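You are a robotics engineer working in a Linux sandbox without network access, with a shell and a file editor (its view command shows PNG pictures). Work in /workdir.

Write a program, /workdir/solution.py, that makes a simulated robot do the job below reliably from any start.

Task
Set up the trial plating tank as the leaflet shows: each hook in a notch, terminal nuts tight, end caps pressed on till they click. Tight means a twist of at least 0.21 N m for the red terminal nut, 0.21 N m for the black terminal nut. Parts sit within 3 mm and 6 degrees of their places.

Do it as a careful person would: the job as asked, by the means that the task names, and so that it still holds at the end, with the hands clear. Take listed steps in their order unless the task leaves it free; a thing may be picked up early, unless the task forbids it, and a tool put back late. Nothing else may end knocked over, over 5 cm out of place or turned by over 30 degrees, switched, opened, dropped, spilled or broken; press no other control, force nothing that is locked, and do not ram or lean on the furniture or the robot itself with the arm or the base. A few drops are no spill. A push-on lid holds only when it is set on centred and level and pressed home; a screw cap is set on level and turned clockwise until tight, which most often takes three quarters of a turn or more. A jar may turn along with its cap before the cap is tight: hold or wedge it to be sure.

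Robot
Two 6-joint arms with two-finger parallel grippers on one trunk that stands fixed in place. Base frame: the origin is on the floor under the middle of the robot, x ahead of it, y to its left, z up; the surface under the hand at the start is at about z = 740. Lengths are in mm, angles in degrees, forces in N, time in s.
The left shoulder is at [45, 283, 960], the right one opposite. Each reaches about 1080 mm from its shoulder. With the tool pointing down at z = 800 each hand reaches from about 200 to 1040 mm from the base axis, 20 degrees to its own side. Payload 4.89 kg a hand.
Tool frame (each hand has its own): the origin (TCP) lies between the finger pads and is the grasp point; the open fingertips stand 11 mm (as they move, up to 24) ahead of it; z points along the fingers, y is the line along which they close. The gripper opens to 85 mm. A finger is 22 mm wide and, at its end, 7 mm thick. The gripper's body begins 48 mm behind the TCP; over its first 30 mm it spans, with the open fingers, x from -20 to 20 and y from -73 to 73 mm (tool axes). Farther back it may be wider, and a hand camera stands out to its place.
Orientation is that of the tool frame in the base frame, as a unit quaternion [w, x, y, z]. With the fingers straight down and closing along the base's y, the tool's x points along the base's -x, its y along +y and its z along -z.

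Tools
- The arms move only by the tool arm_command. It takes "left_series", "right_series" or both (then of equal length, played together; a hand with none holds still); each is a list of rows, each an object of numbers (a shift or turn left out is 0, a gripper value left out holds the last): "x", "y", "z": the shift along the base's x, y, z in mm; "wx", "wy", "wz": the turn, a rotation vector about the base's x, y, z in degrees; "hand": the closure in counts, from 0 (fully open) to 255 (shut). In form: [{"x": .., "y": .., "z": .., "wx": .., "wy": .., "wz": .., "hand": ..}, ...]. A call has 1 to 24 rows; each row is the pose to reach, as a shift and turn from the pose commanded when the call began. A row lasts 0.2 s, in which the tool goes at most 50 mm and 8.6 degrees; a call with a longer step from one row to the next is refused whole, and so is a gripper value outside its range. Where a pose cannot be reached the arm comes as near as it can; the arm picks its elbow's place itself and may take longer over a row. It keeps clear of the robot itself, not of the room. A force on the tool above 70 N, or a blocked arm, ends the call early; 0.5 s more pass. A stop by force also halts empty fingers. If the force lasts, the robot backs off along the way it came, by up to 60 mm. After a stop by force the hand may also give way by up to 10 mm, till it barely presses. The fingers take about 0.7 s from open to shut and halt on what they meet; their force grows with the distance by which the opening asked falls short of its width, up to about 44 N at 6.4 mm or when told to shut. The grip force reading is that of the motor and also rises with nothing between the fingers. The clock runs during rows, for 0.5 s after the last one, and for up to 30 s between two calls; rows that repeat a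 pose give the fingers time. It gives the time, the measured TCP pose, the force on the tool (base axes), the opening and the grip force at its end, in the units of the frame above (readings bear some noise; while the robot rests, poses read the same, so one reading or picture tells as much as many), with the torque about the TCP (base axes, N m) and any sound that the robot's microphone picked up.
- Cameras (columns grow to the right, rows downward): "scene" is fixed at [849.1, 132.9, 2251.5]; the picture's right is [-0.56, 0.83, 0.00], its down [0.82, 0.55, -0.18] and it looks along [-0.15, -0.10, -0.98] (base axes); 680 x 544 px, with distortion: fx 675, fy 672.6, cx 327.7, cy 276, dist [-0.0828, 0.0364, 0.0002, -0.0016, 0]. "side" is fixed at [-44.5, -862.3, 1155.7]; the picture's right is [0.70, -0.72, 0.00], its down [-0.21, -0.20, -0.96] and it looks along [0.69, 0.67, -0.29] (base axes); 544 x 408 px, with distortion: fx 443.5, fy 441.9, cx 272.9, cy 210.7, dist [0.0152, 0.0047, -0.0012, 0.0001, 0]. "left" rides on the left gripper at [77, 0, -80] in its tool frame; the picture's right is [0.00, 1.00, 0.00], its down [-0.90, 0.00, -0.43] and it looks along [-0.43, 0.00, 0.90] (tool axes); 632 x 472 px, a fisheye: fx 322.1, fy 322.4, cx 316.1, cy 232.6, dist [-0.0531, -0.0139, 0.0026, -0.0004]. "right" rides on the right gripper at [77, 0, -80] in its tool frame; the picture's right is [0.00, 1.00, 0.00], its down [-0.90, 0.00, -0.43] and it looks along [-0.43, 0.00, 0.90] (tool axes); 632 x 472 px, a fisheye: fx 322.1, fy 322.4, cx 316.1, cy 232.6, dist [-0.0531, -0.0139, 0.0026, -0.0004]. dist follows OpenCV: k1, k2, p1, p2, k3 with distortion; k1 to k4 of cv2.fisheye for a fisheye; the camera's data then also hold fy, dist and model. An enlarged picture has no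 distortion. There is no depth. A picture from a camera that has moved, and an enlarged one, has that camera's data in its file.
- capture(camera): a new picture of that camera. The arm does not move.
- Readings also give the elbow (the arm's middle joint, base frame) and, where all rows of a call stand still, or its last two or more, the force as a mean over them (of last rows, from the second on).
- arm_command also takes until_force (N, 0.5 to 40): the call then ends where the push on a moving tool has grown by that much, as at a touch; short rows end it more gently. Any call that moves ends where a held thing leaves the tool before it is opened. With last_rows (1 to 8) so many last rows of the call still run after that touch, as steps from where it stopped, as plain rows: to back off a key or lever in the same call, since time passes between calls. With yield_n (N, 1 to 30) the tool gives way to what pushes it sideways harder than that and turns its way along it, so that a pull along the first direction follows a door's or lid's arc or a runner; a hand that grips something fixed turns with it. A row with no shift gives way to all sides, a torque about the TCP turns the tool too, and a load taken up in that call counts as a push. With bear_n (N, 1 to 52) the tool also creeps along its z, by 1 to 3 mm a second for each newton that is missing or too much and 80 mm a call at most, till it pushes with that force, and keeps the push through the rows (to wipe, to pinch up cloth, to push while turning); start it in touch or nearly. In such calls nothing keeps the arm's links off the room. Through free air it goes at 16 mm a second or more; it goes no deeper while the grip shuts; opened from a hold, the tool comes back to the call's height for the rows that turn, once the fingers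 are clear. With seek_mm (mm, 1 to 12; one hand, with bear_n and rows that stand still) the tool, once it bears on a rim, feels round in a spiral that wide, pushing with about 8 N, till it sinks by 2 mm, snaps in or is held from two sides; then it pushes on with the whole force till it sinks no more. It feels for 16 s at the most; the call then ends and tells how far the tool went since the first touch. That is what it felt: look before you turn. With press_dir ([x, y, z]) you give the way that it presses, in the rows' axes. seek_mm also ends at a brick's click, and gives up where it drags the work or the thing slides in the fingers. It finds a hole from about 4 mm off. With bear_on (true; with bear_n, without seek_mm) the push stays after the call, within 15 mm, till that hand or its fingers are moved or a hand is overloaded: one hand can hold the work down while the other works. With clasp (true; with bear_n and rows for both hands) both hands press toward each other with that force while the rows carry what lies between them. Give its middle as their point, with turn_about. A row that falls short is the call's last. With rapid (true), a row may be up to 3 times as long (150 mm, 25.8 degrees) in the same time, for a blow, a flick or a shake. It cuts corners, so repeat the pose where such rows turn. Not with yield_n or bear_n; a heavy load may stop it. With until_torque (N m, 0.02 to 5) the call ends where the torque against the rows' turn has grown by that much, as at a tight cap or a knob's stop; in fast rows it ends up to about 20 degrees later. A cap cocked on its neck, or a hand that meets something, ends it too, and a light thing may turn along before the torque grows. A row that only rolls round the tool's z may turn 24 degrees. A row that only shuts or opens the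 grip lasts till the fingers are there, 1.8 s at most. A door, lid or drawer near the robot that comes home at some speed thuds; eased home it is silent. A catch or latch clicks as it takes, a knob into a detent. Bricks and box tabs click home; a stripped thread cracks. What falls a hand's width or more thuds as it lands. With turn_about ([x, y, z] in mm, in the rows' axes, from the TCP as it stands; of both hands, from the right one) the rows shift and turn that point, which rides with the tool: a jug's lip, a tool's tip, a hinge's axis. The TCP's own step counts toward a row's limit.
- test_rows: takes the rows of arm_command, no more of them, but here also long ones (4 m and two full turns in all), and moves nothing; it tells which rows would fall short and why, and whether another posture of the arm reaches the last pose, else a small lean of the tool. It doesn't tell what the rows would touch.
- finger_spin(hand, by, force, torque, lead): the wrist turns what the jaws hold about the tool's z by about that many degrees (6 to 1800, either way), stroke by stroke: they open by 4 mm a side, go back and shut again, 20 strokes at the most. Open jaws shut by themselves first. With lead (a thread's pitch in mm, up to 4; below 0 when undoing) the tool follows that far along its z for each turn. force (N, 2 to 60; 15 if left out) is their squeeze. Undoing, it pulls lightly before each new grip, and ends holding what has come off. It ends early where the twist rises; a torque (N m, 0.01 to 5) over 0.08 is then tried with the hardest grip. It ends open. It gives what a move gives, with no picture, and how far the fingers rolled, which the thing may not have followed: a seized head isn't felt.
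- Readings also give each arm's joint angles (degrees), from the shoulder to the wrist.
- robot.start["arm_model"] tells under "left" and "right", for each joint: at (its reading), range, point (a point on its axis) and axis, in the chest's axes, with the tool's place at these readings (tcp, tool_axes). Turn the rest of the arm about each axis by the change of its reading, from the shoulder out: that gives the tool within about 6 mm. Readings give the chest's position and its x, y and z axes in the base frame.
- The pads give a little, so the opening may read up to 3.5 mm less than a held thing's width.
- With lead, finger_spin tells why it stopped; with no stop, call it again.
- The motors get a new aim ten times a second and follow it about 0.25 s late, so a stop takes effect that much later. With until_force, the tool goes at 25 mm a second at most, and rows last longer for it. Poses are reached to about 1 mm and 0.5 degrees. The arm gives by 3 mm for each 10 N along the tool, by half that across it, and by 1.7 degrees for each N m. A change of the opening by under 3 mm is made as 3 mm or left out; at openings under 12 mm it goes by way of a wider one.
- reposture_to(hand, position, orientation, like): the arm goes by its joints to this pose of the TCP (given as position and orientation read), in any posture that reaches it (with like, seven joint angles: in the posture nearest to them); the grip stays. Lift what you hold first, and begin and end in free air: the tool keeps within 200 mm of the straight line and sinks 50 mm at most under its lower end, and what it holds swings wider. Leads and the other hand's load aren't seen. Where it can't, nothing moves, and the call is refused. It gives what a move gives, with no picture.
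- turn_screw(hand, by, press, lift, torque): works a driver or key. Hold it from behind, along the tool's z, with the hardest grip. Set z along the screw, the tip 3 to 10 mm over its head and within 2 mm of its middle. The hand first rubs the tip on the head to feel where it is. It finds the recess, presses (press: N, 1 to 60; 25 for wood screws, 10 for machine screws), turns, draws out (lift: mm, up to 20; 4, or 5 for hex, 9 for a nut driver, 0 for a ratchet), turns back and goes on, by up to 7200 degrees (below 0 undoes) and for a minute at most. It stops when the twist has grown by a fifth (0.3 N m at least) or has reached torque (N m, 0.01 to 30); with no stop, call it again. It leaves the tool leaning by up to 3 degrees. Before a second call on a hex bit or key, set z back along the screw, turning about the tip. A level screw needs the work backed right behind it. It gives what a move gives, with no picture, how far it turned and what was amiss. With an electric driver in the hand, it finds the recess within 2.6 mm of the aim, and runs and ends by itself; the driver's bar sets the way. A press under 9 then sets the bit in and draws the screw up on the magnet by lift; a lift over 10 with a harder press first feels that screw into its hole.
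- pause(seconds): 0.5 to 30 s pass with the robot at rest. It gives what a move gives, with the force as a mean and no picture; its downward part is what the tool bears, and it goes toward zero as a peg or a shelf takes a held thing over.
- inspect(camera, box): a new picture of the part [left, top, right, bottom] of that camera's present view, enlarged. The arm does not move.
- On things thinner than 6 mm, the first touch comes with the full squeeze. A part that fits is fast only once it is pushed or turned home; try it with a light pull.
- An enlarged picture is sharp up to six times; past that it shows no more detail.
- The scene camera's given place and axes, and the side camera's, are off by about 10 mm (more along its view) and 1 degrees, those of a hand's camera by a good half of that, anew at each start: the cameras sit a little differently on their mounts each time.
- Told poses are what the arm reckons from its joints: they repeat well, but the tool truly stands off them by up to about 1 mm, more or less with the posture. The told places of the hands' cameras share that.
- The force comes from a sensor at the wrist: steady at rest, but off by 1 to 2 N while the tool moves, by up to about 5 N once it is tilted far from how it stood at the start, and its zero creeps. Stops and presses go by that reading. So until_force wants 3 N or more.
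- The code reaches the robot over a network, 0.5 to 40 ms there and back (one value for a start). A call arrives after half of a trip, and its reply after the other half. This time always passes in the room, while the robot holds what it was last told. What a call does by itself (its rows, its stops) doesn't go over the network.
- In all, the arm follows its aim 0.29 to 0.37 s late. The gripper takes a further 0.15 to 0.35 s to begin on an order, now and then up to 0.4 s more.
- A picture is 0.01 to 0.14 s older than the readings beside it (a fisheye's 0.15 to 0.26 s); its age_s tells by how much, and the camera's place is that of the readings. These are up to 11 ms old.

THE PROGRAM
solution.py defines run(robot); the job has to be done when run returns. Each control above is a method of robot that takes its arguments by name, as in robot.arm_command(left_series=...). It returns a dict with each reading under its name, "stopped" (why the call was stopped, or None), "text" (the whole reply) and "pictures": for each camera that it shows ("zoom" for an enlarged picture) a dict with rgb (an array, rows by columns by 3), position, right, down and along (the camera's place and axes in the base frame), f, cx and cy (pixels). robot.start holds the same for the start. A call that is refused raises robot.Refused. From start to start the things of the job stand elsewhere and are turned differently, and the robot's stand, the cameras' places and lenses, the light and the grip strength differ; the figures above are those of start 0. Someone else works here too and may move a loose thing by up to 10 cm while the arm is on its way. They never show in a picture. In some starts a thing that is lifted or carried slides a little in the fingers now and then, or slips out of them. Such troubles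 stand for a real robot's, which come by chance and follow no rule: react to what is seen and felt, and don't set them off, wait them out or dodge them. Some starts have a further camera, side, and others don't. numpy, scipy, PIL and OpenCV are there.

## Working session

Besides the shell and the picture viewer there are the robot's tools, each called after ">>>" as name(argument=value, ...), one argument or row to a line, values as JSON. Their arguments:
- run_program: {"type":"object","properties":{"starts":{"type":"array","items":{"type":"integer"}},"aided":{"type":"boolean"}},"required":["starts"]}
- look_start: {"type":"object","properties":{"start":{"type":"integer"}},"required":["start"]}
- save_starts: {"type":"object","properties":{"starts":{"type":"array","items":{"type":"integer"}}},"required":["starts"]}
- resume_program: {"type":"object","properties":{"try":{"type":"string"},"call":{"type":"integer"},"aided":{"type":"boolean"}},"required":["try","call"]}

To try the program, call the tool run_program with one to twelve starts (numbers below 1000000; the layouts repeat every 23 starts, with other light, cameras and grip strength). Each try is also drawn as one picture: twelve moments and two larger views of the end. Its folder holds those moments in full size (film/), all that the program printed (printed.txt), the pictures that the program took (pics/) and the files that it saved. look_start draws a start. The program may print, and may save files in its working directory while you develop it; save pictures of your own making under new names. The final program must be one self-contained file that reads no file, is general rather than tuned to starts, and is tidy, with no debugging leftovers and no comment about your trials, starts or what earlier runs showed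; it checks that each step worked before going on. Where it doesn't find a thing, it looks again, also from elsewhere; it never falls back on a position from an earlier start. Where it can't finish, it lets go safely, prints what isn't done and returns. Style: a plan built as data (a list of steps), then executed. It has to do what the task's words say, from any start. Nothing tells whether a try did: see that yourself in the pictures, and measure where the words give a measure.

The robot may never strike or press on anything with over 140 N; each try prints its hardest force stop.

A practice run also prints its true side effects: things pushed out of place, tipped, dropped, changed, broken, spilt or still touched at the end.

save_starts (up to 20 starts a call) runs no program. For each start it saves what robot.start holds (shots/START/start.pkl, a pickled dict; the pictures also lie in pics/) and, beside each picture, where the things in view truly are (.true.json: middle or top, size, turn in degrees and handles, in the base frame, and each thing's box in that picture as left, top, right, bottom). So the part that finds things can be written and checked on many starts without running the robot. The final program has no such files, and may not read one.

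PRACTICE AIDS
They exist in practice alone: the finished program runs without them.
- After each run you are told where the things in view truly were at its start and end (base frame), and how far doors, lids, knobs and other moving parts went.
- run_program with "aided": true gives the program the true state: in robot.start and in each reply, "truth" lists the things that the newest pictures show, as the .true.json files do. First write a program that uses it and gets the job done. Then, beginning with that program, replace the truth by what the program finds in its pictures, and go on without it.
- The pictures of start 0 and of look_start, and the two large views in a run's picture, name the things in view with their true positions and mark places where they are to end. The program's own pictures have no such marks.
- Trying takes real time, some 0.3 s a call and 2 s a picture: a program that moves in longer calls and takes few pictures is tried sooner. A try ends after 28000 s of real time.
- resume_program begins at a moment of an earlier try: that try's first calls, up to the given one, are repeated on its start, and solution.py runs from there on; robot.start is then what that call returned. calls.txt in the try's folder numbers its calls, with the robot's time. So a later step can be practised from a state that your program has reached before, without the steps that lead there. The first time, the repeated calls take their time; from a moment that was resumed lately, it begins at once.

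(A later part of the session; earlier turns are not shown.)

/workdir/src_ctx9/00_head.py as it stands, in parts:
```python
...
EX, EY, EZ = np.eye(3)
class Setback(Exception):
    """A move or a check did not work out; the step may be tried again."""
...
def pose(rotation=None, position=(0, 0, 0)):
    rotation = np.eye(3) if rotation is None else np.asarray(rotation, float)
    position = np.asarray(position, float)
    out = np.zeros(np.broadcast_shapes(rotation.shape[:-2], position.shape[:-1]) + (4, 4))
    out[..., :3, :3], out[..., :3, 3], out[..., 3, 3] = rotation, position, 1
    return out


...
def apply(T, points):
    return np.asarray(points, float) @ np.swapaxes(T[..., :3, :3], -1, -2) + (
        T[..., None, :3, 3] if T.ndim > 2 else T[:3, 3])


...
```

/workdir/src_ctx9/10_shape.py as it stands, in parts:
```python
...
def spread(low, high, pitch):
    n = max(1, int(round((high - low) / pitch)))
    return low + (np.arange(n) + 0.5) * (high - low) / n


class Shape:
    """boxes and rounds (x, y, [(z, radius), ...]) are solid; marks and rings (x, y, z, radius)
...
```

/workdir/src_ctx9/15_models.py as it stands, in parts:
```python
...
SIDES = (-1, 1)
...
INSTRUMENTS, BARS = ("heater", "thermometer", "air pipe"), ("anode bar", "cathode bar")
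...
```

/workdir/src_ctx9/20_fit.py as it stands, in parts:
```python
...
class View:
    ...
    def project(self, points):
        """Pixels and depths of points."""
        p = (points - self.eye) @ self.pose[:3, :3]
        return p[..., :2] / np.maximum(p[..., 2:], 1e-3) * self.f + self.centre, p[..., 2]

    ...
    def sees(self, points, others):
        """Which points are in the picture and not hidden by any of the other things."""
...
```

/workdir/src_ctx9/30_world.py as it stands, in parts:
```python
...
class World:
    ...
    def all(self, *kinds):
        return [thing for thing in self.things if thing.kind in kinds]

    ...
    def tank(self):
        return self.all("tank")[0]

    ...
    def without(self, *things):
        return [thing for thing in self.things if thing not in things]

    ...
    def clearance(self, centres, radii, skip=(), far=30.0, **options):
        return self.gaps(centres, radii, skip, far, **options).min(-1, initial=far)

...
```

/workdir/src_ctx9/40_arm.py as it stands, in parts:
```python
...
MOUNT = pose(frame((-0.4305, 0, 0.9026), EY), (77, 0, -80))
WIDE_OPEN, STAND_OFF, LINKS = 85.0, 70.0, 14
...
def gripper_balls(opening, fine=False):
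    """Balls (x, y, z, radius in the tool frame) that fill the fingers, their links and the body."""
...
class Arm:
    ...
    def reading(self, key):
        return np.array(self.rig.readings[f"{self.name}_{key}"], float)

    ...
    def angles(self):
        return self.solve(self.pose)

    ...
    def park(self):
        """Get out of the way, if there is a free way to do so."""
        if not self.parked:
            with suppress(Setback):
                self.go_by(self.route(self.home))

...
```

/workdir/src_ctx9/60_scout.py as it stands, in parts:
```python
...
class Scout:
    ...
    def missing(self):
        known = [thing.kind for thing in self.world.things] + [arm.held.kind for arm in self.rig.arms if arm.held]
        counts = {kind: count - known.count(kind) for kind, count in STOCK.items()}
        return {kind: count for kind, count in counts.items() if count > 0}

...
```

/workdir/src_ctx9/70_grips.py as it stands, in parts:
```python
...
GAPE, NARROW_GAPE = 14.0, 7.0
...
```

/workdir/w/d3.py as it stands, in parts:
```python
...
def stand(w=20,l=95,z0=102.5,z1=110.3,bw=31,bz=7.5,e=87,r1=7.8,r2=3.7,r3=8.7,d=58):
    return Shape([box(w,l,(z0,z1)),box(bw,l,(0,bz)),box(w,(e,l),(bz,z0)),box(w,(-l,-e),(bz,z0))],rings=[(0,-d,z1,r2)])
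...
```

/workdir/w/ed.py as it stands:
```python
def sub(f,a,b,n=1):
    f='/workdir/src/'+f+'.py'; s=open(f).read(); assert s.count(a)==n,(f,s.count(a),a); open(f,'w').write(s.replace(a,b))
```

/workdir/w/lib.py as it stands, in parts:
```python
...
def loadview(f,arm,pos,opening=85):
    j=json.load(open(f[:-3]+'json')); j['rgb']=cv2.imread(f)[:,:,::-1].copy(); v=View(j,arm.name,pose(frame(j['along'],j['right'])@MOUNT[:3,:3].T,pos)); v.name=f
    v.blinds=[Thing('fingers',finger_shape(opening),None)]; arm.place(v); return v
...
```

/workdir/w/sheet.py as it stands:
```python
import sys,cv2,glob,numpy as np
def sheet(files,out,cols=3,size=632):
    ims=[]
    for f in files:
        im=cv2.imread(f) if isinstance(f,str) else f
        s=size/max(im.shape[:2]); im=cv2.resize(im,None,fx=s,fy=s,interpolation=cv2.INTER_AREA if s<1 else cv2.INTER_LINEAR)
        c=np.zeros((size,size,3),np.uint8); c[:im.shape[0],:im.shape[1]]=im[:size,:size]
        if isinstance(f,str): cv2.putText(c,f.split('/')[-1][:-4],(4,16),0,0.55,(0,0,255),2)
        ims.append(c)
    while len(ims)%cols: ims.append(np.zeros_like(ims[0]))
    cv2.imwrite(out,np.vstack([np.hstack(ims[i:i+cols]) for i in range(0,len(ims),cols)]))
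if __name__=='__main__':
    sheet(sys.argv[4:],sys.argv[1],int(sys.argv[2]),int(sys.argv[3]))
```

```bash
cd /workdir && cat w/trace.py; cat w/ed.py; cat w/mk.py; cat src/00_head.py | sed -n 1,60p; cat src/15_models.py; cat w/p4.py
```

```text
# ---- dev tracing (never in the final program)
import json as _json, time as _time, pickle as _pickle, traceback as _tb
_LOG=dict(views=[]); _OUT=open('trace.txt','w'); _T0=_time.time(); _RIG=[]; _DEPTH=[0]; _TAG=['over']; _CALLS=[0]
def _fmt(v):
    if isinstance(v,Thing): return '<%s %s z%s s%.2f>'%(v.kind,np.round(v.middle).astype(int).tolist() if v.pose is not None else '',np.round(v.pose[:3,2],2).tolist(),v.score)
    if isinstance(v,Move): return _desc(v)
    if isinstance(v,Arm): return v.name
    if isinstance(v,np.ndarray): return str(np.round(v[:3,3],1).tolist()) if v.shape==(4,4) else str(np.round(v,2).tolist()) if v.size<7 else 'arr'
    if isinstance(v,(list,tuple)): return '['+' '.join(map(_fmt,v))+']' if len(v)<8 and not any(isinstance(x,View) for x in v) else 'n%d'%len(v)
    if isinstance(v,(float,np.floating)): return '%.2f'%v
    if isinstance(v,(str,int,bool,np.bool_,type(None))): return str(v)
    return getattr(v,'label',type(v).__name__)
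def trace(*a):
    _OUT.write('%4d c%d %s%s\n'%(_RIG[0].readings['time_s'] if _RIG else 0,_CALLS[0],' '*_DEPTH[0],' '.join(map(_fmt,a)))); _OUT.flush()
def _wrap(cls,name,before=True):
    f=getattr(cls,name)
    def g(self,*a,**k):
        if before: trace('>',name,*a)
        _DEPTH[0]+=1
        try: r=f(self,*a,**k)
        except Setback as e: _DEPTH[0]-=1; trace('!',name,str(e)); raise
        _DEPTH[0]-=1
        if r is not None and (before or len(r)): trace('=',name,r)
        return r
    setattr(cls,name,g)
_pic=Arm.picture
def _picture(self,*a,**k):
    v=_pic(self,*a,**k); _CALLS[0]+=1
    _LOG['views'].append(dict(hand=self.name,tag='over' if not a else 'close',pos=self.reading('position').tolist(),opening=self.opening,call=_CALLS[0])); return v
Arm.picture=_picture
_call=Rig.call
def _rcall(self,name,**k):
    if not _RIG: _RIG.append(self)
    r=_call(self,name,**k); _CALLS[0]+=1
    if r['stopped'] and 'until_force' not in k: trace('STOPPED',name,str(r['stopped']))
    return r
Rig.call=_rcall
def dump(rig,name='state'):
    _json.dump(_LOG,open('log.json','w'))
    _pickle.dump(dict(things=[(t.kind,t.pose,t.score,getattr(t.seat,'label',None)) for t in rig.world.things],top=rig.world.top,cal=[(a.mount,a.zeros) for a in rig.arms],clutter=None if rig.world.clutter is None else rig.world.clutter.data),open(name+'.pkl','wb'))
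for _n in ('confirm','comb','search'): _wrap(Scout,_n)
_wrap(Finder,'find',False)

def _desc(m):
    if not m.action: return 'NONE'
    h=m.hold; tip=h[:3,3]+h[:3,2]*finger_reach(m.width)
    return f"{m.action} {m.part.kind} {m.arm.name[0]} c{m.cost:.1f} w{m.width:.0f} tip{tip.round().astype(int).tolist()} rel{tilt_of(h):.0f} tilt{tilt_of(m.pose@h):.0f} at{m.pose[:3,3].round().astype(int).tolist()}"+(f" drop{m.drop}" if m.drop else '')+(' narrow' if m.gape<GAPE else '')
_NOTES=[0]
def note(view,items):
    im=view.rgb[:,:,::-1].copy()
    for k,(shape,T) in enumerate(items):
        p,_=visible_edges(shape,T,view)
        for q in view.project(apply(T,p))[0]: cv2.circle(im,tuple((q*16).astype(int)),14,[(255,0,255),(0,255,0)][k%2],-1,cv2.LINE_AA,4)
    _NOTES[0]+=1; cv2.imwrite('n%03d_c%d.jpg'%(_NOTES[0],_CALLS[0]),im); trace('note',_NOTES[0])
def _key(start): return '%d_%d_%d'%(start['left_position'][0]*10,start['right_position'][1]*10,start['pictures']['scene']['position'][0]*10)
def surveyed(robot):
    import os
    rig=Rig(robot); scout=Scout(rig); f='/workdir/cache/%s.pkl'%_key(robot.start); _RIG.append(rig)
    if os.path.exists(f):
        S=_pickle.load(open(f,'rb'))
        for a,c in zip(rig.arms,S['cal']): a.mount,a.zeros=c
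        rig.world.things=[Thing(k,SHAPES[k],T,sc) for k,T,sc,_ in S['things']]; rig.world.top=S['top']; rig.world.clutter=cKDTree(S['clutter'])
    else:
        scout.survey(); dump(rig,f[:-4])
    dump(rig,'survey')
    return rig,scout
for _n in ('pick','hand_over','put_down','seat','slide','look_again'): _wrap(Worker,_n)
_wrap(Scout,'relocate'); _wrap(Inspector,'review')
_SUP=[]; _support=support
def support(t): v=_support(t); _SUP.append(v); return v
def _d(A,B): D=inverse(A)@B; return np.r_[D[:3,3],rotvec(D[:3,:3])].round(1)
def _notes(views,items):
    ims=[]
    for view in views[:4]:
        im=view.rgb[:,:,::-1].copy()
        for k,(shape,T) in enumerate(items):
            p,_=visible_edges(shape,T,view)
            for q in view.project(apply(T,p))[0]: cv2.circle(im,tuple((q*16).astype(int)),14,[(255,0,255),(0,255,0)][k%2],-1,cv2.LINE_AA,4)
        ims.append(cv2.copyMakeBorder(im,0,max(0,700-im.shape[0]),0,0,0)[:700])
    _NOTES[0]+=1; cv2.imwrite('n%03d_c%d.jpg'%(_NOTES[0],_CALLS[0]),np.hstack(ims)); return 'n%d'%_NOTES[0]
def _spy(cls,name,report,pre=lambda *a,**k:None):
    f=getattr(cls,name)
    def g(self,*a,**k):
        n=len(_SUP); before=pre(*a,**k); r=f(self,*a,**k); trace(name,*report(self,r,before,_SUP[n:],*a,**k)); return r
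    setattr(cls,name,g)
_LASTV=[]
_pic2=Arm.picture
def _picture2(self,*a,**k): v=_pic2(self,*a,**k); _LASTV[:]=[v]; return v
Arm.picture=_picture2
_spy(Inspector,'sight',lambda s,r,b,u,arm,part:(r,u[0],_d(b,part.pose)[:3],_notes(_LASTV,[(part.shape,part.pose)])),lambda arm,part:part.pose)
_spy(Inspector,'unshifted',lambda s,r,b,u,arm:(r,u[0],arm.opening,_notes(_LASTV,[(arm.held.shape,arm.load.pose)])))
_spy(Inspector,'gauge',lambda s,r,b,u,arm,views,*g:(len(views),u[0],max(u),_d(b,arm.load.pose),_notes(views,[(arm.held.shape,arm.load.pose)])),lambda arm,*a:arm.load.pose)
_spy(Inspector,'align',lambda s,r,b,u,views,base,spot:(u[0],None if r is None else (apply(r,spot)-spot)[:2].round(1),[(v.eye-e)[:2].round(1) for v,e in zip(views[1:2],b[1:])]),lambda views,*a:[v.eye.copy() for v in views])
_sits=Inspector.sits; _LASTS=[]
def _sits2(self,T,step): _LASTS[:]=[T,_d(self.world.tank.pose@shift(*step.place),T)]; return _sits(self,T,step)
Inspector.sits=_sits2
_spy(Inspector,'shows_seated',lambda s,r,b,u,part,views:(r,u[-1],_LASTS[1] if _LASTS else '',_notes(views,[(part.shape,_LASTS[0] if _LASTS else part.pose)])),lambda *a:_LASTS.clear())
_spy(Worker,'lower',lambda s,r,b,u,arm,seat,step,drop:(r,arm.reading('ft_force').round(1)))
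_spy(Worker,'tighten',lambda s,r,b,u,arm,seat,least:(_d(seat,arm.load.pose)[:3],))
_rcall2=Rig.call
def _rcall3(self,name,**k):
    r=_rcall2(self,name,**k)
    if r.get('heard'): trace('HEARD',str(r['heard']))
    if 'until_force' in k and r['stopped'] and 'was asked' not in r['stopped']: trace('STOPPED',str(r['stopped']))
    if name=='finger_spin': trace('spin',r['fingers rolled'])
    return r
Rig.call=_rcall3
_SNAP=open('snaps.pkl','wb'); _SIG=[None]
def _td(t): return dict(kind=t.kind,pose=t.pose,score=t.score,seat=PLAN.index(t.seat) if t.seat else None,failed=list(t.failed),rests=t.rests,home=t.home)
_rcall4=Rig.call
def _rcall5(self,name,**k):
    r=_rcall4(self,name,**k)
    s=dict(call=_CALLS[0],name=name,opts={a:b for a,b in k.items() if 'series' not in a},readings={a:b for a,b in r.items() if a not in('pictures','text','truth')},arms=[(a.held and _td(a.held),a.grip,a.width,a.firm) for a in self.arms])
    sig=[(id(t),t.pose.tobytes(),id(t.seat),len(t.failed)) for t in self.world.things]
    if sig!=_SIG[0]: _SIG[0]=sig; s['things']=[_td(t) for t in self.world.things]
    _pickle.dump(s,_SNAP); _SNAP.flush(); return r
Rig.call=_rcall5
_cr=Arm.creep
def _creep(self,T,force,step=5.0):
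    r=_cr(self,T,force,step)
    if self.rig.readings['stopped']: trace('touch',force,r)
    return r
Arm.creep=_creep
_take=Worker.take
def _take2(self,move,T):
    sp=move.arm.spread
    def spread(o):
        sp(o)
        if o==0 and abs(move.arm.opening-move.width)>1.5: trace('shut',move.arm.opening)
    move.arm.spread=spread
    try: _take(self,move,T)
    finally: del move.arm.spread
Worker.take=_take2
_ml=Worker.mind_load
def _ml2(self):
    a=self.carrier
    if a and (not a.holds or abs(a.opening-a.width)>4): trace('LOAD',a,a.opening,a.width,a.load)
    _ml(self)
Worker.mind_load=_ml2
_do=Worker.do
def _do2(self,step): trace('STEP',PLAN.index(step)-2,step); _do(self,step); dump(self.rig)
Worker.do=_do2
def sub(f,a,b,n=1):
    f='/workdir/src/'+f+'.py'; s=open(f).read(); assert s.count(a)==n,(f,s.count(a),a); open(f,'w').write(s.replace(a,b))
import glob,sys
def source(): return ''.join(open(f).read() for f in sorted(glob.glob('/workdir/src/*.py')))
if __name__=='__main__':
    s=source()
    for f in sys.argv[1:]: s+='\n\n'+open(f).read()
    open('/workdir/solution.py','w').write(s.rstrip()+'\n'); compile(s,'solution.py','exec'); print(s.count('\n'),'lines')
"""Set up the trial plating tank as its leaflet shows.

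The hand cameras calibrate themselves on a survey of the bench. Edges seen from several sides are
raised to 3-D lines, and models of the parts and fixtures are fitted to them. A list of steps then
takes each part to its seat: look, choose a grip that suits both ends (by way of the bench or the
other hand where none does), carry, seat by feel, and look again to check.

Lengths are in mm, angles in degrees, forces in N. A pose is a 4 x 4 matrix in the base frame.
"""
import itertools
from contextlib import contextmanager, suppress
from dataclasses import dataclass, field, replace
from functools import cache, cached_property

import cv2
import numpy as np
from scipy.sparse.csgraph import dijkstra
from scipy.spatial import cKDTree
from scipy.spatial.distance import cdist
from scipy.spatial.transform import Rotation

HANDS = ("right", "left")
EX, EY, EZ = np.eye(3)


class Setback(Exception):
    """A move or a check did not work out; the step may be tried again."""


class Impasse(Exception):
    """The job cannot be carried further."""


# ---------------------------------------------------------------------------------------------
# Poses
# ---------------------------------------------------------------------------------------------

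def dot(a, b):
    return np.einsum("...i,...i", a, b)


def cross(a, b):
    a, b = np.asarray(a), np.asarray(b)
    return a[..., [1, 2, 0]] * b[..., [2, 0, 1]] - a[..., [2, 0, 1]] * b[..., [1, 2, 0]]


def norm(v):
    return np.sqrt(dot(v, v))


def unit(v):
    v = np.asarray(v, float)
    return v / np.maximum(norm(v), 1e-12)[..., None]


def pose(rotation=None, position=(0, 0, 0)):
    rotation = np.eye(3) if rotation is None else np.asarray(rotation, float)
    position = np.asarray(position, float)
    out = np.zeros(np.broadcast_shapes(rotation.shape[:-2], position.shape[:-1]) + (4, 4))
    out[..., :3, :3], out[..., :3, 3], out[..., 3, 3] = rotation, position, 1
# ---------------------------------------------------------------------------------------------
# The things of the job. In the tank's frame the red terminals are at +x, the instruments at +y.
# ---------------------------------------------------------------------------------------------

BENCH, BENCH_DEPTH = 740.0, 840.0
DECK, POST_TOP, POST_X, HOLE_Y = 123.0, 142.0, 125.0, 78.8
FRONT_Y, MIDDLE_Y, BACK_Y = -74.3, -24.3, 25.7
BAR_END, NOTCH = 9.7, 8.5
SIDES = (-1, 1)
PINS = [(s * 5, 0, [(29.6, 1.65), (37.7, 1.65)]) for s in SIDES]


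def turned(*profile, more=(), **options):
    return Shape(rounds=[(0, 0, list(profile)), *more], pitch=2.0, **options)


def bar_shape(ridges):
    ends = [box((s * 112.6, s * 137), 10, (0, BAR_END)) for s in SIDES]
    return Shape([box(112.6, 6.6, (0, NOTCH)), *ends, *(box(span, 6.6, (NOTCH, 15)) for span in ridges)],
                 rings=[(s * POST_X, 0, BAR_END, 4.4) for s in SIDES])


def hanger_shape(thickness):
    """The origin is the middle of the hook's roof; the plate hangs on the +y side."""
    plate = box(19, (9.8 - thickness / 2, 9.8 + thickness / 2), (-103.5, -35.5))
    return Shape([box(10, 11.7, (0, 12)), box(10, (7.7, 11.7), (-35.5, 0)), box(10, (-11.7, -7.7), (-14.5, 0)), plate],
                 pitch=2.5, grain=1.6, neck=-35)


def finger_reach(opening):
    """How far the fingertips stand ahead of the TCP."""
    return np.sqrt(57.0 ** 2 - (opening / 2 - 5) ** 2) - 32.5


@cache
def finger_shape(opening):
    h, tip = opening / 2, finger_reach(opening)
    return Shape([box(11, (s * h, s * (h + 7)), (tip - 37.5, tip)) for s in SIDES], [(0, 0, [(-300, 39), (-90, 39)])],
                 glass=[box(7, (s * (h + 7), s * (h + 13.5)), (tip - 45, tip - 6)) for s in SIDES]
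                 + [box(20, (s * min(h, 12), s * 68), (-90, tip - 39)) for s in SIDES], grain=20)


SHAPES = {
    "tank": Shape(
        [*(box((s * 107, s * 145), (-104.3, 57.6), (115, DECK)) for s in SIDES),
         box(145, (57.6, 104.7), (115, DECK)), box(107, (-104.3, -98.5), (115, 118.6))],
        [(s * POST_X, y, [(DECK, 3.9), (POST_TOP - 1.8, 3.9), (POST_TOP, 2.95)])
         for s in SIDES for y in (FRONT_Y, MIDDLE_Y, BACK_Y)],
        [line for s, y in ((1, FRONT_Y), (-1, MIDDLE_Y), (1, BACK_Y))
         for line in rectangle((s * 109.3, s * 143.1), (y - 20, y + 20), DECK)],
        [(-70, HOLE_Y, DECK, 7.8), (0, HOLE_Y, DECK, 3.9), (70, HOLE_Y, DECK, 8.7)],
        [box(124.5, (-104.3, 99), (0, 12)), box(124.5, (-104.3, -98.5), (12, 115)), box(124.5, (92, 99), (12, 115)),
         *(box((s * 118, s * 124.5), (-98.5, 92), (12, 115)) for s in SIDES)], grain=20),
    "rack": Shape([box(118, 54, (0, 7.7)), *(box((s * 108, s * 118), 45, (7.7, 114.5)) for s in SIDES),
                   *(box(108, (s * 26, s * 40), (104.5, 114.5)) for s in SIDES)], pitch=5, grain=20),
    "stand": Shape([box(32, 94.7, (0, 7.7)), box(20, 94.7, (102.5, 110.2)),
                    *(box(20, (s * 87, s * 94.7), (7.7, 102.5)) for s in SIDES)], pitch=5, grain=20),
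    "cradle": Shape([*(box((s * 74, s * 85.5), 61, (0, 14)) for s in SIDES),
                     *(box(74, (s * 51.5, s * 61), (0, 4)) for s in SIDES)], pitch=4, grain=20),
    "shelf": Shape([box((0, 200), 215, (86, 99)), *(box((0, 200), (s * 201, s * 215), (0, 86)) for s in SIDES)],
                   glass=[box((225, 400), 2000, (0, 1500)), box((90, 225), 212, (99, 230))], pitch=8, grain=900),
    "leaflet": Shape(glass=[box((0, 12), 212, (-4, 304))], marks=rectangle(0, 210, 300), grain=900),
    "heater": turned((-98, 3.4), (-91.5, 6.8), (0, 6.8), (0, 13), (27.6, 13), (29.6, 11), more=PINS),
    "thermometer": turned((-99, 1.5), (-94.5, 2.95), (0, 2.95), (0, 16), (14.2, 16)),
    "air pipe": turned((-98.5, 4), (-94.3, 7.6), (-80, 7.6), (-77.5, 3.9), (0, 3.9), (0, 12), (15.7, 12), (17.8, 10),
                       (17.8, 4), (31.4, 3)),
    "anode bar": bar_shape([(-99, -52), (-27.8, 27.8), (52, 99)]),
    "cathode bar": bar_shape([(-99, -72), (-47.8, -12), (12, 47.8), (72, 99)]),
    "red nut": turned((0, 8), (5.1, 8), (5.1, 13.6), (13.6, 13.6), (21.1, 13.6), (22, 12.8)),
    "cap": turned((0, 9), (14.8, 9), (18.1, 6)),
    "panel": hanger_shape(2),
    "anode": hanger_shape(4),
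}
SHAPES["black nut"], SHAPES["pins"] = SHAPES["red nut"], Shape(rounds=PINS, pitch=1.0)
LEAFLET_ON_SHELF = shift(5, 0, 103) @ turn(EY, 30.2)
FIXTURES = ("tank", "shelf", "rack", "stand", "cradle")
INSTRUMENTS, BARS = ("heater", "thermometer", "air pipe"), ("anode bar", "cathode bar")
NUTS, HANGERS = ("red nut", "black nut"), ("panel", "anode")
SMALL = NUTS + ("cap",)
STOCK = {**dict.fromkeys(FIXTURES, 1), "heater": 1, "air pipe": 1, "anode bar": 2, "cathode bar": 1,
         "panel": 3, "anode": 4, "red nut": 2, "black nut": 1, "thermometer": 1, "cap": 3}


from p1 import *
def sim(s):
    rig=world_of(s); W=rig.world; out=[]; t=time.time(); code=''
    for n,step in enumerate(PLAN[2:21]):
        for it in range(8):
            parts=[p for p in W.loose if p.kind==step.kind]
            if not parts: code+='?'; break
            m=cheapest(Planner(rig,p,step).picking() for p in parts)
            if m.action:
                p=m.part; o=Planner(rig,p,step).onward(m.arm,m.hold,m.width); code+=o.action[0]
                if m.cost>9: out.append(f'{n}:c{m.cost:.0f}')
                if o.action=='rest': p.pose=o.pose; p.rests+=1; continue
                p.pose=W.tank.pose@shift(*step.place); p.seat=step; break
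            for p in parts:
                m=making_room(rig,p)
                if m.action: break
            if not m.action:
                code+='X'; out.append(f'{n}:{p.kind}{p.middle.round().astype(int).tolist()}'); p.pose=W.tank.pose@shift(*step.place); p.seat=step; break
            if m.action=='slide':
                code+=m.part.kind[0].upper(); out.append(f'{m.part.kind}{(m.pose-m.part.pose)[:2,3].round().astype(int).tolist()}c{m.cost:.0f}'); m.part.home=m.part.pose if m.part.home is None else m.part.home; W.carry(m.part,m.pose)
            else:
                code+='K' if m.skewed else 'N'; out.append(f'k{m.cost:.0f}'); m.part.pose=Planner(rig,m.part).onward(m.arm,m.hold,m.width).pose
        else: code+='L'
    for f in W.things:
        if f.home is not None: m=sliding(rig,f,f.home); code+='<' if m.action else '!'; W.carry(f,f.home)
    print(s,code,f'{time.time()-t:.0f}s',' '.join(out),flush=True)
if __name__=='__main__':
    for s in map(int,sys.argv[1:]): sim(s)
```

```bash
cd /workdir && ls -lt w | head -12; cat w/q6.py 2>/dev/null | head -50; cat src/10_shape.py | sed -n 95,149p; sed -n 60,129p src/00_head.py
```

```text
total 50168
-rw-r--r-- 1 agent agent  1161465 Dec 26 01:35 a.png
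-rw-r--r-- 1 agent agent   153121 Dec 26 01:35 _sol.py
-rw-r--r-- 1 agent agent      843 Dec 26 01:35 q7.py
-rw-r--r-- 1 agent agent  1028131 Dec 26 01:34 b.png
-rw-r--r-- 1 agent agent      423 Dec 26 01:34 q6.py
-rw-r--r-- 1 agent agent      850 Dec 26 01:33 q5.py
-rw-r--r-- 1 agent agent      844 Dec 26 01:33 q4.py
-rw-r--r-- 1 agent agent      505 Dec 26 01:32 q3.py
-rw-r--r-- 1 agent agent 14212622 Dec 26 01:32 tints1.pkl
-rw-r--r-- 1 agent agent 13933358 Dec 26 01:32 tints0.pkl
-rw-r--r-- 1 agent agent     1103 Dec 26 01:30 q2.py
from lib import *
d='/workdir/runs/027_start62'
rig,V=replay(d,'survey'); W=rig.world
p=np.array([[735,396,850.]])
vs=[v for v in V['over'][:42] if v.holds(p,30)[0]]
ims=[cv2.resize(cv2.getRectSubPix(draw(v,W.all('stand','thermometer'),W.things),(330,330),tuple(map(float,v.project(p)[0][0]))),(400,400)) for v in vs[:8]]
ims+=[ims[0]*0]*(8-len(ims))
cv2.imwrite('a.png',np.vstack([np.hstack(ims[:4]),np.hstack(ims[4:])]))
        if len(self.boxes):
            start, way = np.ascontiguousarray(points.T)[:, None], np.ascontiguousarray(d.T)[:, None]
            a, b = ((self.boxes[:, end].T[..., None] + inward - start) / way for end, inward in enumerate((inset, -inset)))
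            enter, leave = np.minimum(a, b).max(0), np.maximum(a, b).min(0)
            hidden |= (np.maximum(enter, 0) < np.minimum(leave, 1)).any(0)
        if len(self.drums):
            x, y, z0, z1, r, _ = self.drums.T[:, :, None]
            a, b = (z0 + 0.1 - points[:, 2]) / d[:, 2], (z1 - 0.1 - points[:, 2]) / d[:, 2]
            enter, leave = np.maximum(np.minimum(a, b), 0), np.minimum(np.maximum(a, b), 1)
            px, py = points[:, 0] - x, points[:, 1] - y
            t = np.clip(-(px * d[:, 0] + py * d[:, 1]) / (d[:, 0] ** 2 + d[:, 1] ** 2), enter, leave)
            hidden |= ((enter < leave) & (np.hypot(px + t * d[:, 0], py + t * d[:, 1]) < r - inset)).any(0)
        return hidden

    def outline(self, eye):
        """Points and tangents of the edges that an eye (in the shape's frame) sees."""
        points, tangents = self.points, self.tangents
        if len(self.flanks):
            axis, r = self.flanks[:, :3], self.flanks[:, 3:]
            toward = (eye - axis) * (1, 1, 0)
            c = np.minimum(r / np.maximum(norm(toward), 1e-6)[:, None], 1)
            near, side = axis + unit(toward) * r * c, cross(EZ, unit(toward)) * r * np.sqrt(1 - c * c)
            points = np.vstack([points, near + side, near - side])
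            tangents = np.vstack([tangents, np.tile(EZ, (2 * len(axis), 1))])
        seen = ~self.hides(points, eye) & (np.abs(dot(unit(eye - points), tangents)) < 0.96)
        return points[seen], tangents[seen]


@dataclass(eq=False)
class Thing:
    """score tells how well it was seen, seat is the step that it has done, failed lists the holds
    that did not work, rests counts how often it was put down, and home is where a fixture stood
    before it was slid aside."""
    kind: str
    shape: Shape
    pose: np.ndarray
    score: float = 0.0
    seat: object = None
    confirmed: bool = False
    failed: list = field(default_factory=list)
    rests: int = 0
    home: np.ndarray = None

    @property
    def middle(self):
        return self.pose[:3, :3] @ self.shape.middle + self.pose[:3, 3]

    @property
    def skin(self):
        return apply(self.pose, self.shape.skin)

    def distance(self, points):
        return self.shape.distance(apply(inverse(self.pose), np.reshape(points, (-1, 3))))


    out[..., :3, :3], out[..., :3, 3], out[..., 3, 3] = rotation, position, 1
    return out


def shift(x=0.0, y=0.0, z=0.0):
    return pose(None, (x, y, z))


def turn(axis, degrees):
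    """Turn (or turns, for an array of angles) about an axis through the origin."""
    vectors = np.multiply.outer(np.radians(degrees), unit(axis))
    matrices = Rotation.from_rotvec(vectors.reshape(-1, 3)).as_matrix()
    return pose(matrices.reshape(vectors.shape[:-1] + (3, 3)))


def inverse(T):
    R = np.swapaxes(T[..., :3, :3], -1, -2)
    return pose(R, -(R @ T[..., :3, 3:])[..., 0])


def apply(T, points):
    return np.asarray(points, float) @ np.swapaxes(T[..., :3, :3], -1, -2) + (
        T[..., None, :3, 3] if T.ndim > 2 else T[:3, 3])


def moved(T, by):
    return pose(T[..., :3, :3], T[..., :3, 3] + by)


def rotvec(R):
    return np.degrees(Rotation.from_matrix(R).as_rotvec())


def frame(z, x):
    """Rotation whose z axis is z and whose x axis is as near to x as can be."""
    z = unit(z)
    y = unit(cross(z, x))
    return np.stack([cross(y, z), y, z + 0 * y], axis=-1)


def heading(T):
    return np.degrees(np.arctan2(T[1, 0], T[0, 0]))


def bearing(degrees):
    a = np.radians(degrees)
    return np.stack([np.cos(a), np.sin(a), 0 * a], axis=-1)


def angle_between(a, b):
    return np.degrees(np.arccos(np.clip(dot(unit(a), unit(b)), -1, 1)))


def differ(A, B):
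    """How far apart two poses are: the shift and the turn."""
    return norm(A[:3, 3] - B[:3, 3]), norm(rotvec(A[:3, :3] @ B[:3, :3].T))


def alike(A, B, distance=3.0, angle=4.0):
    return bool(np.less(differ(A, B), (distance, angle)).all())


def between(A, B, step=8.0, step_angle=4.0):
    """Poses along the straight way from A to B, without A."""
    d, w = B[:3, 3] - A[:3, 3], rotvec(B[:3, :3] @ A[:3, :3].T)
    n = int(max(1, np.ceil(norm(d) / step), np.ceil(norm(w) / step_angle)))
    s = np.arange(1, n + 1)[:, None] / n
    return pose(Rotation.from_rotvec(np.radians(w) * s).as_matrix() @ A[:3, :3], A[:3, 3] + d * s)
```

```bash
cd /workdir && cat w/q2.py w/q3.py w/q4.py w/q5.py w/q7.py
```

```text
from lib import *
import lib
def cols(points,views,others):
    c=[np.zeros((0,3))]
    for v in views:
        cc,rr=v.project(points[v.sees(points,others)])[0].round().astype(int).T
        c.append(v.rgb[rr,cc]+4.0)
    return np.concatenate(c)
out={}
for d in sorted(glob.glob('/workdir/runs/02[247]_*'))[int(sys.argv[1])::2]:
    try: rig,V=replay(d,'survey')
    except Exception as e: print(d,e); continue
    if 'over' not in V: continue
    W=rig.world; R={}
    for hand in ('left','right'):
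        vs=[v for v in V['over'][:42] if v.hand==hand]
        R[hand,'level']=np.median([np.percentile(v.rgb[::16,::16,1],75) for v in vs])
        R[hand,'all']=np.vstack([v.rgb[::24,::24].reshape(-1,3)+4.0 for v in vs])
        for i,t in enumerate(W.things):
            if t.kind in('leaflet','cradle'): continue
            pts=t.skin[::3] if t.kind in FIXTURES else apply(t.pose,t.shape.cores)
            if t.kind in FIXTURES:
                pts=pts[pts[:,2]>W.top+10]
            R[hand,t.kind,i]=cols(pts,vs,W.without(t))
    out[d]=R
pickle.dump(out,open('tints%s.pkl'%sys.argv[1],'wb'))
import pickle,numpy as np
D={**pickle.load(open('tints0.pkl','rb')),**pickle.load(open('tints1.pkl','rb'))}
def r(c): return np.median(c[:,1:]/c[:,:2],0)
for d in sorted(D):
    R=D[d]; s=d[-7:]
    for hand in ('left','right'):
        s+=' | '+hand[0]
        for kind in ('tank','panel','cathode bar','anode bar','anode','red nut'):
            c=[v for k,v in R.items() if k[0]==hand and k[1]==kind and len(v)>3]
            s+=' %s %.2f %.2f'%(kind[0],*r(np.vstack(c))) if c else ' '*12
    print(s)
from lib import *
d='/workdir/runs/027_start59'
f=open(d+'/snaps.pkl','rb')
while True:
    try: s=pickle.load(f)
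    except EOFError: break
    r=s['readings']
    if s['name']!='pause' and r['right_position'][1]<-720 and r['right_position'][2]<1000 and s['call']<2600: print(s['call'],int(r['time_s']),np.round(r['right_position']),r['right_ft_force'],r.get('heard'))
    elif r.get('heard') and s['call']>1400: print(s['call'],int(r['time_s']),np.round(r['right_position']),r.get('heard'))
rig,V=replay(d,'survey')
c=rig.world.clutter.data
plot_lines([],[],rig.world.things,'a.png',x=(250,1150),y=(-1100,700),s=0.7,pts=c)
a=cv2.imread('a.png'); ims=[cv2.imread(f) for f in sorted(glob.glob(d+'/film/*'))[7:10]]
b=np.hstack([cv2.resize(i[:,70:570],None,fx=0.84,fy=0.84) for i in ims]); cv2.imwrite('a.png',np.vstack([a[:,:1260],b[:,:1260]]))
from lib import *
seen={}
for d in sorted(glob.glob('/workdir/runs/02[247]_*')): seen[startof(d)%23]=d
ims=[]
for k in sorted(seen):
    S=pickle.load(open(seen[k]+'/survey.pkl','rb'))
    th=[Thing(a,SHAPES[a],T,s) for a,T,s,_ in S['things']]
    sk=np.vstack([t.skin for t in th if t.kind not in('leaflet','shelf')]); c=S['clutter']; tank=[t for t in th if t.kind=='tank'][0]; shelf=[t for t in th if t.kind=='shelf'][0]
    lo,hi=sk[:,1].min(),sk[:,1].max()
    def ext(m): return '%5d x%4d-%4d z%3d'%(c[m,1][np.abs(c[m,1]).argmin()],c[m,0].min(),c[m,0].max(),c[m,2].max()-740) if m.any() else ' '*21
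    print('%2d tank %4d wall %4d job %4d %4d'%(k,tank.middle[1],shelf.pose[0,3]+225,lo,hi),'| R low',ext((c[:,1]<lo)&(c[:,2]<800)),'tall',ext((c[:,1]<lo)&(c[:,2]>800)),'| L low',ext((c[:,1]>hi)&(c[:,2]<800)),'tall',ext((c[:,1]>hi)&(c[:,2]>800)))
from lib import *
d='/workdir/runs/027_start62'
rig,V=replay(d,'survey'); ims=[]
for kind,a,b in (('heater',138,153),('air pipe',209,227)):
    r=at('027_start62',a+1); W=r.world
    vs=[v for v in V['all'] if a<v.meta['call']<=b]
    t=W.all(kind)[0]; st=W.all('stand')[0]
    F=Finder(W,vs); b=F.tested(kind,t.pose,False,(t,))
    T,tally=fit(t.shape,t.pose,vs,W.without(t),(2,1.2,0.7,0.5),FREE)
    print(kind,b.score,b.middle,support(tally),F.possible(kind,T[None],2.5,(t,)),tint_of(apply(T,t.shape.cores),vs,W.without(t)))
    for v in vs:
        T2,tally=fit(st.shape,st.pose,[v],W.without(st),(6,4,2,1.2,0.7,0.5),(20,20,.1,.05,.05,10)); print('  stand',(T2[:3,3]-st.pose[:3,3]).round(1),round(support(tally),2))
    ims.append(np.hstack([cv2.resize(draw(v,[t,st],W.things),(300,300)) for v in vs]))
cv2.imwrite('a.png',np.vstack(ims))
```

```bash
cd /workdir && rm -rf src_ctx10 && cp -r src src_ctx10 && cd w && cat > e11a.py <<'EOF'
from ed import sub
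# 1 white balance
sub('20_fit','''    """An enlarged (undistorted) picture with its camera's pose and the tool's pose as told;
    blinds hide part of it."""

    def __init__(self, picture, hand, told):
        self.told, self.pose = told, None
''','''    """An enlarged (undistorted) picture with its camera's pose and colour cast, and the tool's
    pose as told; blinds hide part of it."""

    def __init__(self, picture, hand, told, cast):
        self.told, self.pose, self.cast = told, None, cast
''')
sub('20_fit','STANDING = (20, 20, 1, 0.01, 0.01, 30)\n','')
sub('40_arm','self.mount, self.zeros = MOUNT, np.zeros(6)','self.mount, self.zeros, self.cast = MOUNT, np.zeros(6), np.ones(3)')
sub('40_arm','pose(axes @ MOUNT[:3, :3].T, self.reading("position")))','pose(axes @ MOUNT[:3, :3].T, self.reading("position")), self.cast)')
sub('55_detect','''def tint_of(points, views, others):
    """What the thing at these points looks to be made of."""
    colours = [np.zeros((0, 3))]
    for view in views:
        columns, rows = view.project(points[view.sees(points, others)])[0].round().astype(int).T
        colours.append(view.rgb[rows, columns] + 4.0)
    colours = np.concatenate(colours)
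    if not len(colours):
''','''def colours_at(points, views, others):
    colours = [np.zeros((0, 3))]
    for view in views:
        columns, rows = view.project(points[view.sees(points, others)])[0].round().astype(int).T
        colours.append((view.rgb[rows, columns] + 4.0) / view.cast)
    return np.concatenate(colours)


def colour_cast(world, views):
    """The tinge that light and camera lend to these views, judged by the tank, which is grey."""
    skin = world.tank.skin[::3]
    colours = colours_at(skin[skin[:, 2] > world.top + 10], views, world.without(world.tank))
    green, blue = np.median(colours[:, 1:] / colours[:, :2], axis=0) / (1.04, 0.95) if len(colours) > 200 else (1, 1)
    return 1 / green, 1, blue


def tint_of(points, views, others):
    """What the thing at these points looks to be made of."""
    colours = colours_at(points, views, others)
    if not len(colours):
''')
sub('55_detect','return "red" if blue > 0.8 else "copper"\n    if blue < 0.62:','return "red" if blue > 0.73 else "copper"\n    if blue < 0.72:')
sub('55_detect','{"heater": ("red",), "air pipe"','{"heater": ("red", "copper"), "air pipe"')
sub('55_detect','"panel": ("brass",),','"panel": ("brass", "copper"),')
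sub('60_scout','''            raise Setback("the tank was not found")
''','''            raise Setback("the tank was not found")
        for arm in self.rig.arms:
            arm.cast[:] = colour_cast(self.world, [view for view in views if view.hand == arm.name])
''')
# 2 headroom
sub('60_scout','''        usable = np.isfinite(q[..., 0]) & (poses[..., 2, 2] < -0.45)
''','''        usable = np.isfinite(q[..., 0]) & (poses[..., 2, 2] < -0.45)
        balls = gripper_balls(round(arm.opening))
        usable &= (apply(poses, balls[:, :3])[..., 2] - balls[:, 3]).min(-1) > self.world.top + self.headroom * (not hand)
''')
sub('60_scout','''    def overview(self, astray=0.0):
''','''    @property
    def headroom(self):
        """How high a thing that has not been found may stand."""
        return max((160 if kind in INSTRUMENTS + ("rack", "stand") else 60 for kind in self.missing()), default=0)

    def overview(self, astray=0.0):
''')
# 3 flanks
sub('60_scout','''        self.world.clutter = cKDTree(np.vstack([points, np.unique(np.array(backs).reshape(-1, 3) // 8, axis=0) * 8 + 4]))
''','''        backs = np.unique(np.reshape(backs, (-1, 3)) // 8, axis=0) * 8 + 4
        self.world.clutter = cKDTree(np.vstack([points, backs, *(self.flank(side, tall) for side in SIDES)]))

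    def flank(self, side, tall):
        """Points that fill one end of the bench, where the overview shows too little: low in
        front, and near the wall as high as a standing card, from the first tall thing on."""
        world, things = self.world, self.world.without(*self.world.all("shelf", "leaflet"))
        reach = max((side * thing.skin[:, 1]).max() for thing in things) + 60
        grid = np.mgrid[world.front:world.wall:30, reach:1100:30, 10:290:30].reshape(3, -1).T
        beyond, tall = grid[:, 1] > SURVEYED[side], tall[(side * tall[:, 1] > reach) & (tall[:, 0] > world.wall - 330)]
        behind = (grid[:, 1] > (side * tall[:, 1]).min(initial=np.inf)) & (grid[:, 0] > tall[:, 0].min(initial=np.inf))
        return grid[behind | beyond & ((grid[:, 2] < 80) | (grid[:, 0] > world.wall - 330))] * (1, side, 1) + world.top * EZ
''')
sub('60_scout','''UNSEEN = Shape(''','''SURVEYED = {-1: 740, 1: 600}  # how far to the right and to the left these pictures show the bench well
UNSEEN = Shape(''')
# 4 reopen
sub('40_arm','''    # --- pictures
''','''    def reopen(self, opening):
        """Bring the empty fingers to an opening, elsewhere if they might catch on anything here."""
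        widths = np.linspace(self.opening, opening, 5)
        if np.ptp(widths) > 3 and min(self.clearance(self.angles[None], True, round(width))[0] for width in widths) < 5:
            self.park()
        self.spread(opening)

    # --- pictures
''')
sub('80_work','''            arm.spread(WIDE_OPEN)
''','''            arm.reopen(WIDE_OPEN)
''')
sub('80_work','move.arm.spread(move.width + move.gape)\n        move.arm.travel','move.arm.reopen(move.width + move.gape)\n        move.arm.travel')
sub('80_work','taker.spread(move.width + GAPE)','taker.reopen(move.width + GAPE)')
EOF
python3 e11a.py && grep -n "STANDING" ../src/*; sed -i 's/@MOUNT\[:3,:3\].T,pos)); v.name=f/@MOUNT[:3,:3].T,pos),arm.cast); v.name=f/' lib.py && grep -n "View(" *.py ../src/* | grep -v _sol | head; cat p1.py | head -20; ls ../cache | wc -l
```

```text
lib.py:10:    j=json.load(open(f[:-3]+'json')); j['rgb']=cv2.imread(f)[:,:,::-1].copy(); v=View(j,arm.name,pose(frame(j['along'],j['right'])@MOUNT[:3,:3].T,pos),arm.cast); v.name=f
../src/40_arm.py:324:        view = View(picture, self.name, pose(axes @ MOUNT[:3, :3].T, self.reading("position")), self.cast)
from lib import *
def desc(m,part):
    if not m.action: return 'NONE'
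    h=m.hold; tip=h[:3,3]+h[:3,2]*finger_reach(m.width)
    return f"{m.action} {m.arm.name[0]} c{m.cost:.1f} w{m.width:.0f} tip{tip.round().astype(int).tolist()} rel{tilt_of(h):.0f} tilt{tilt_of(m.pose@h):.0f}"+(f" drop{m.drop}" if m.drop else '')+(' narrow' if m.gape<GAPE else '')
if __name__=='__main__':
  for s in map(int,sys.argv[1:]):
    rig=world_of(s); W=rig.world; print('== start',s)
    for step in PLAN:
        t=time.time(); c=[(Planner(rig,p,step),p) for p in W.all(step.kind) if not p.seat]
        c=[(pl.picking(),pl,p) for pl,p in c]
        if not c: continue
        m,pl,p=min(c,key=lambda x:x[0].cost); o=pl.onward(m.arm,m.hold,m.width) if m.action else NO_MOVE
        print(f'{step.label[:16]:16s}',p.middle.round().astype(int),int(angle_between(p.pose[:3,2],EZ)),desc(m,p),'|',desc(o,p),f'{time.time()-t:.1f}s',flush=True)
        p.pose=W.tank.pose@shift(*step.place); p.seat=step
59
```

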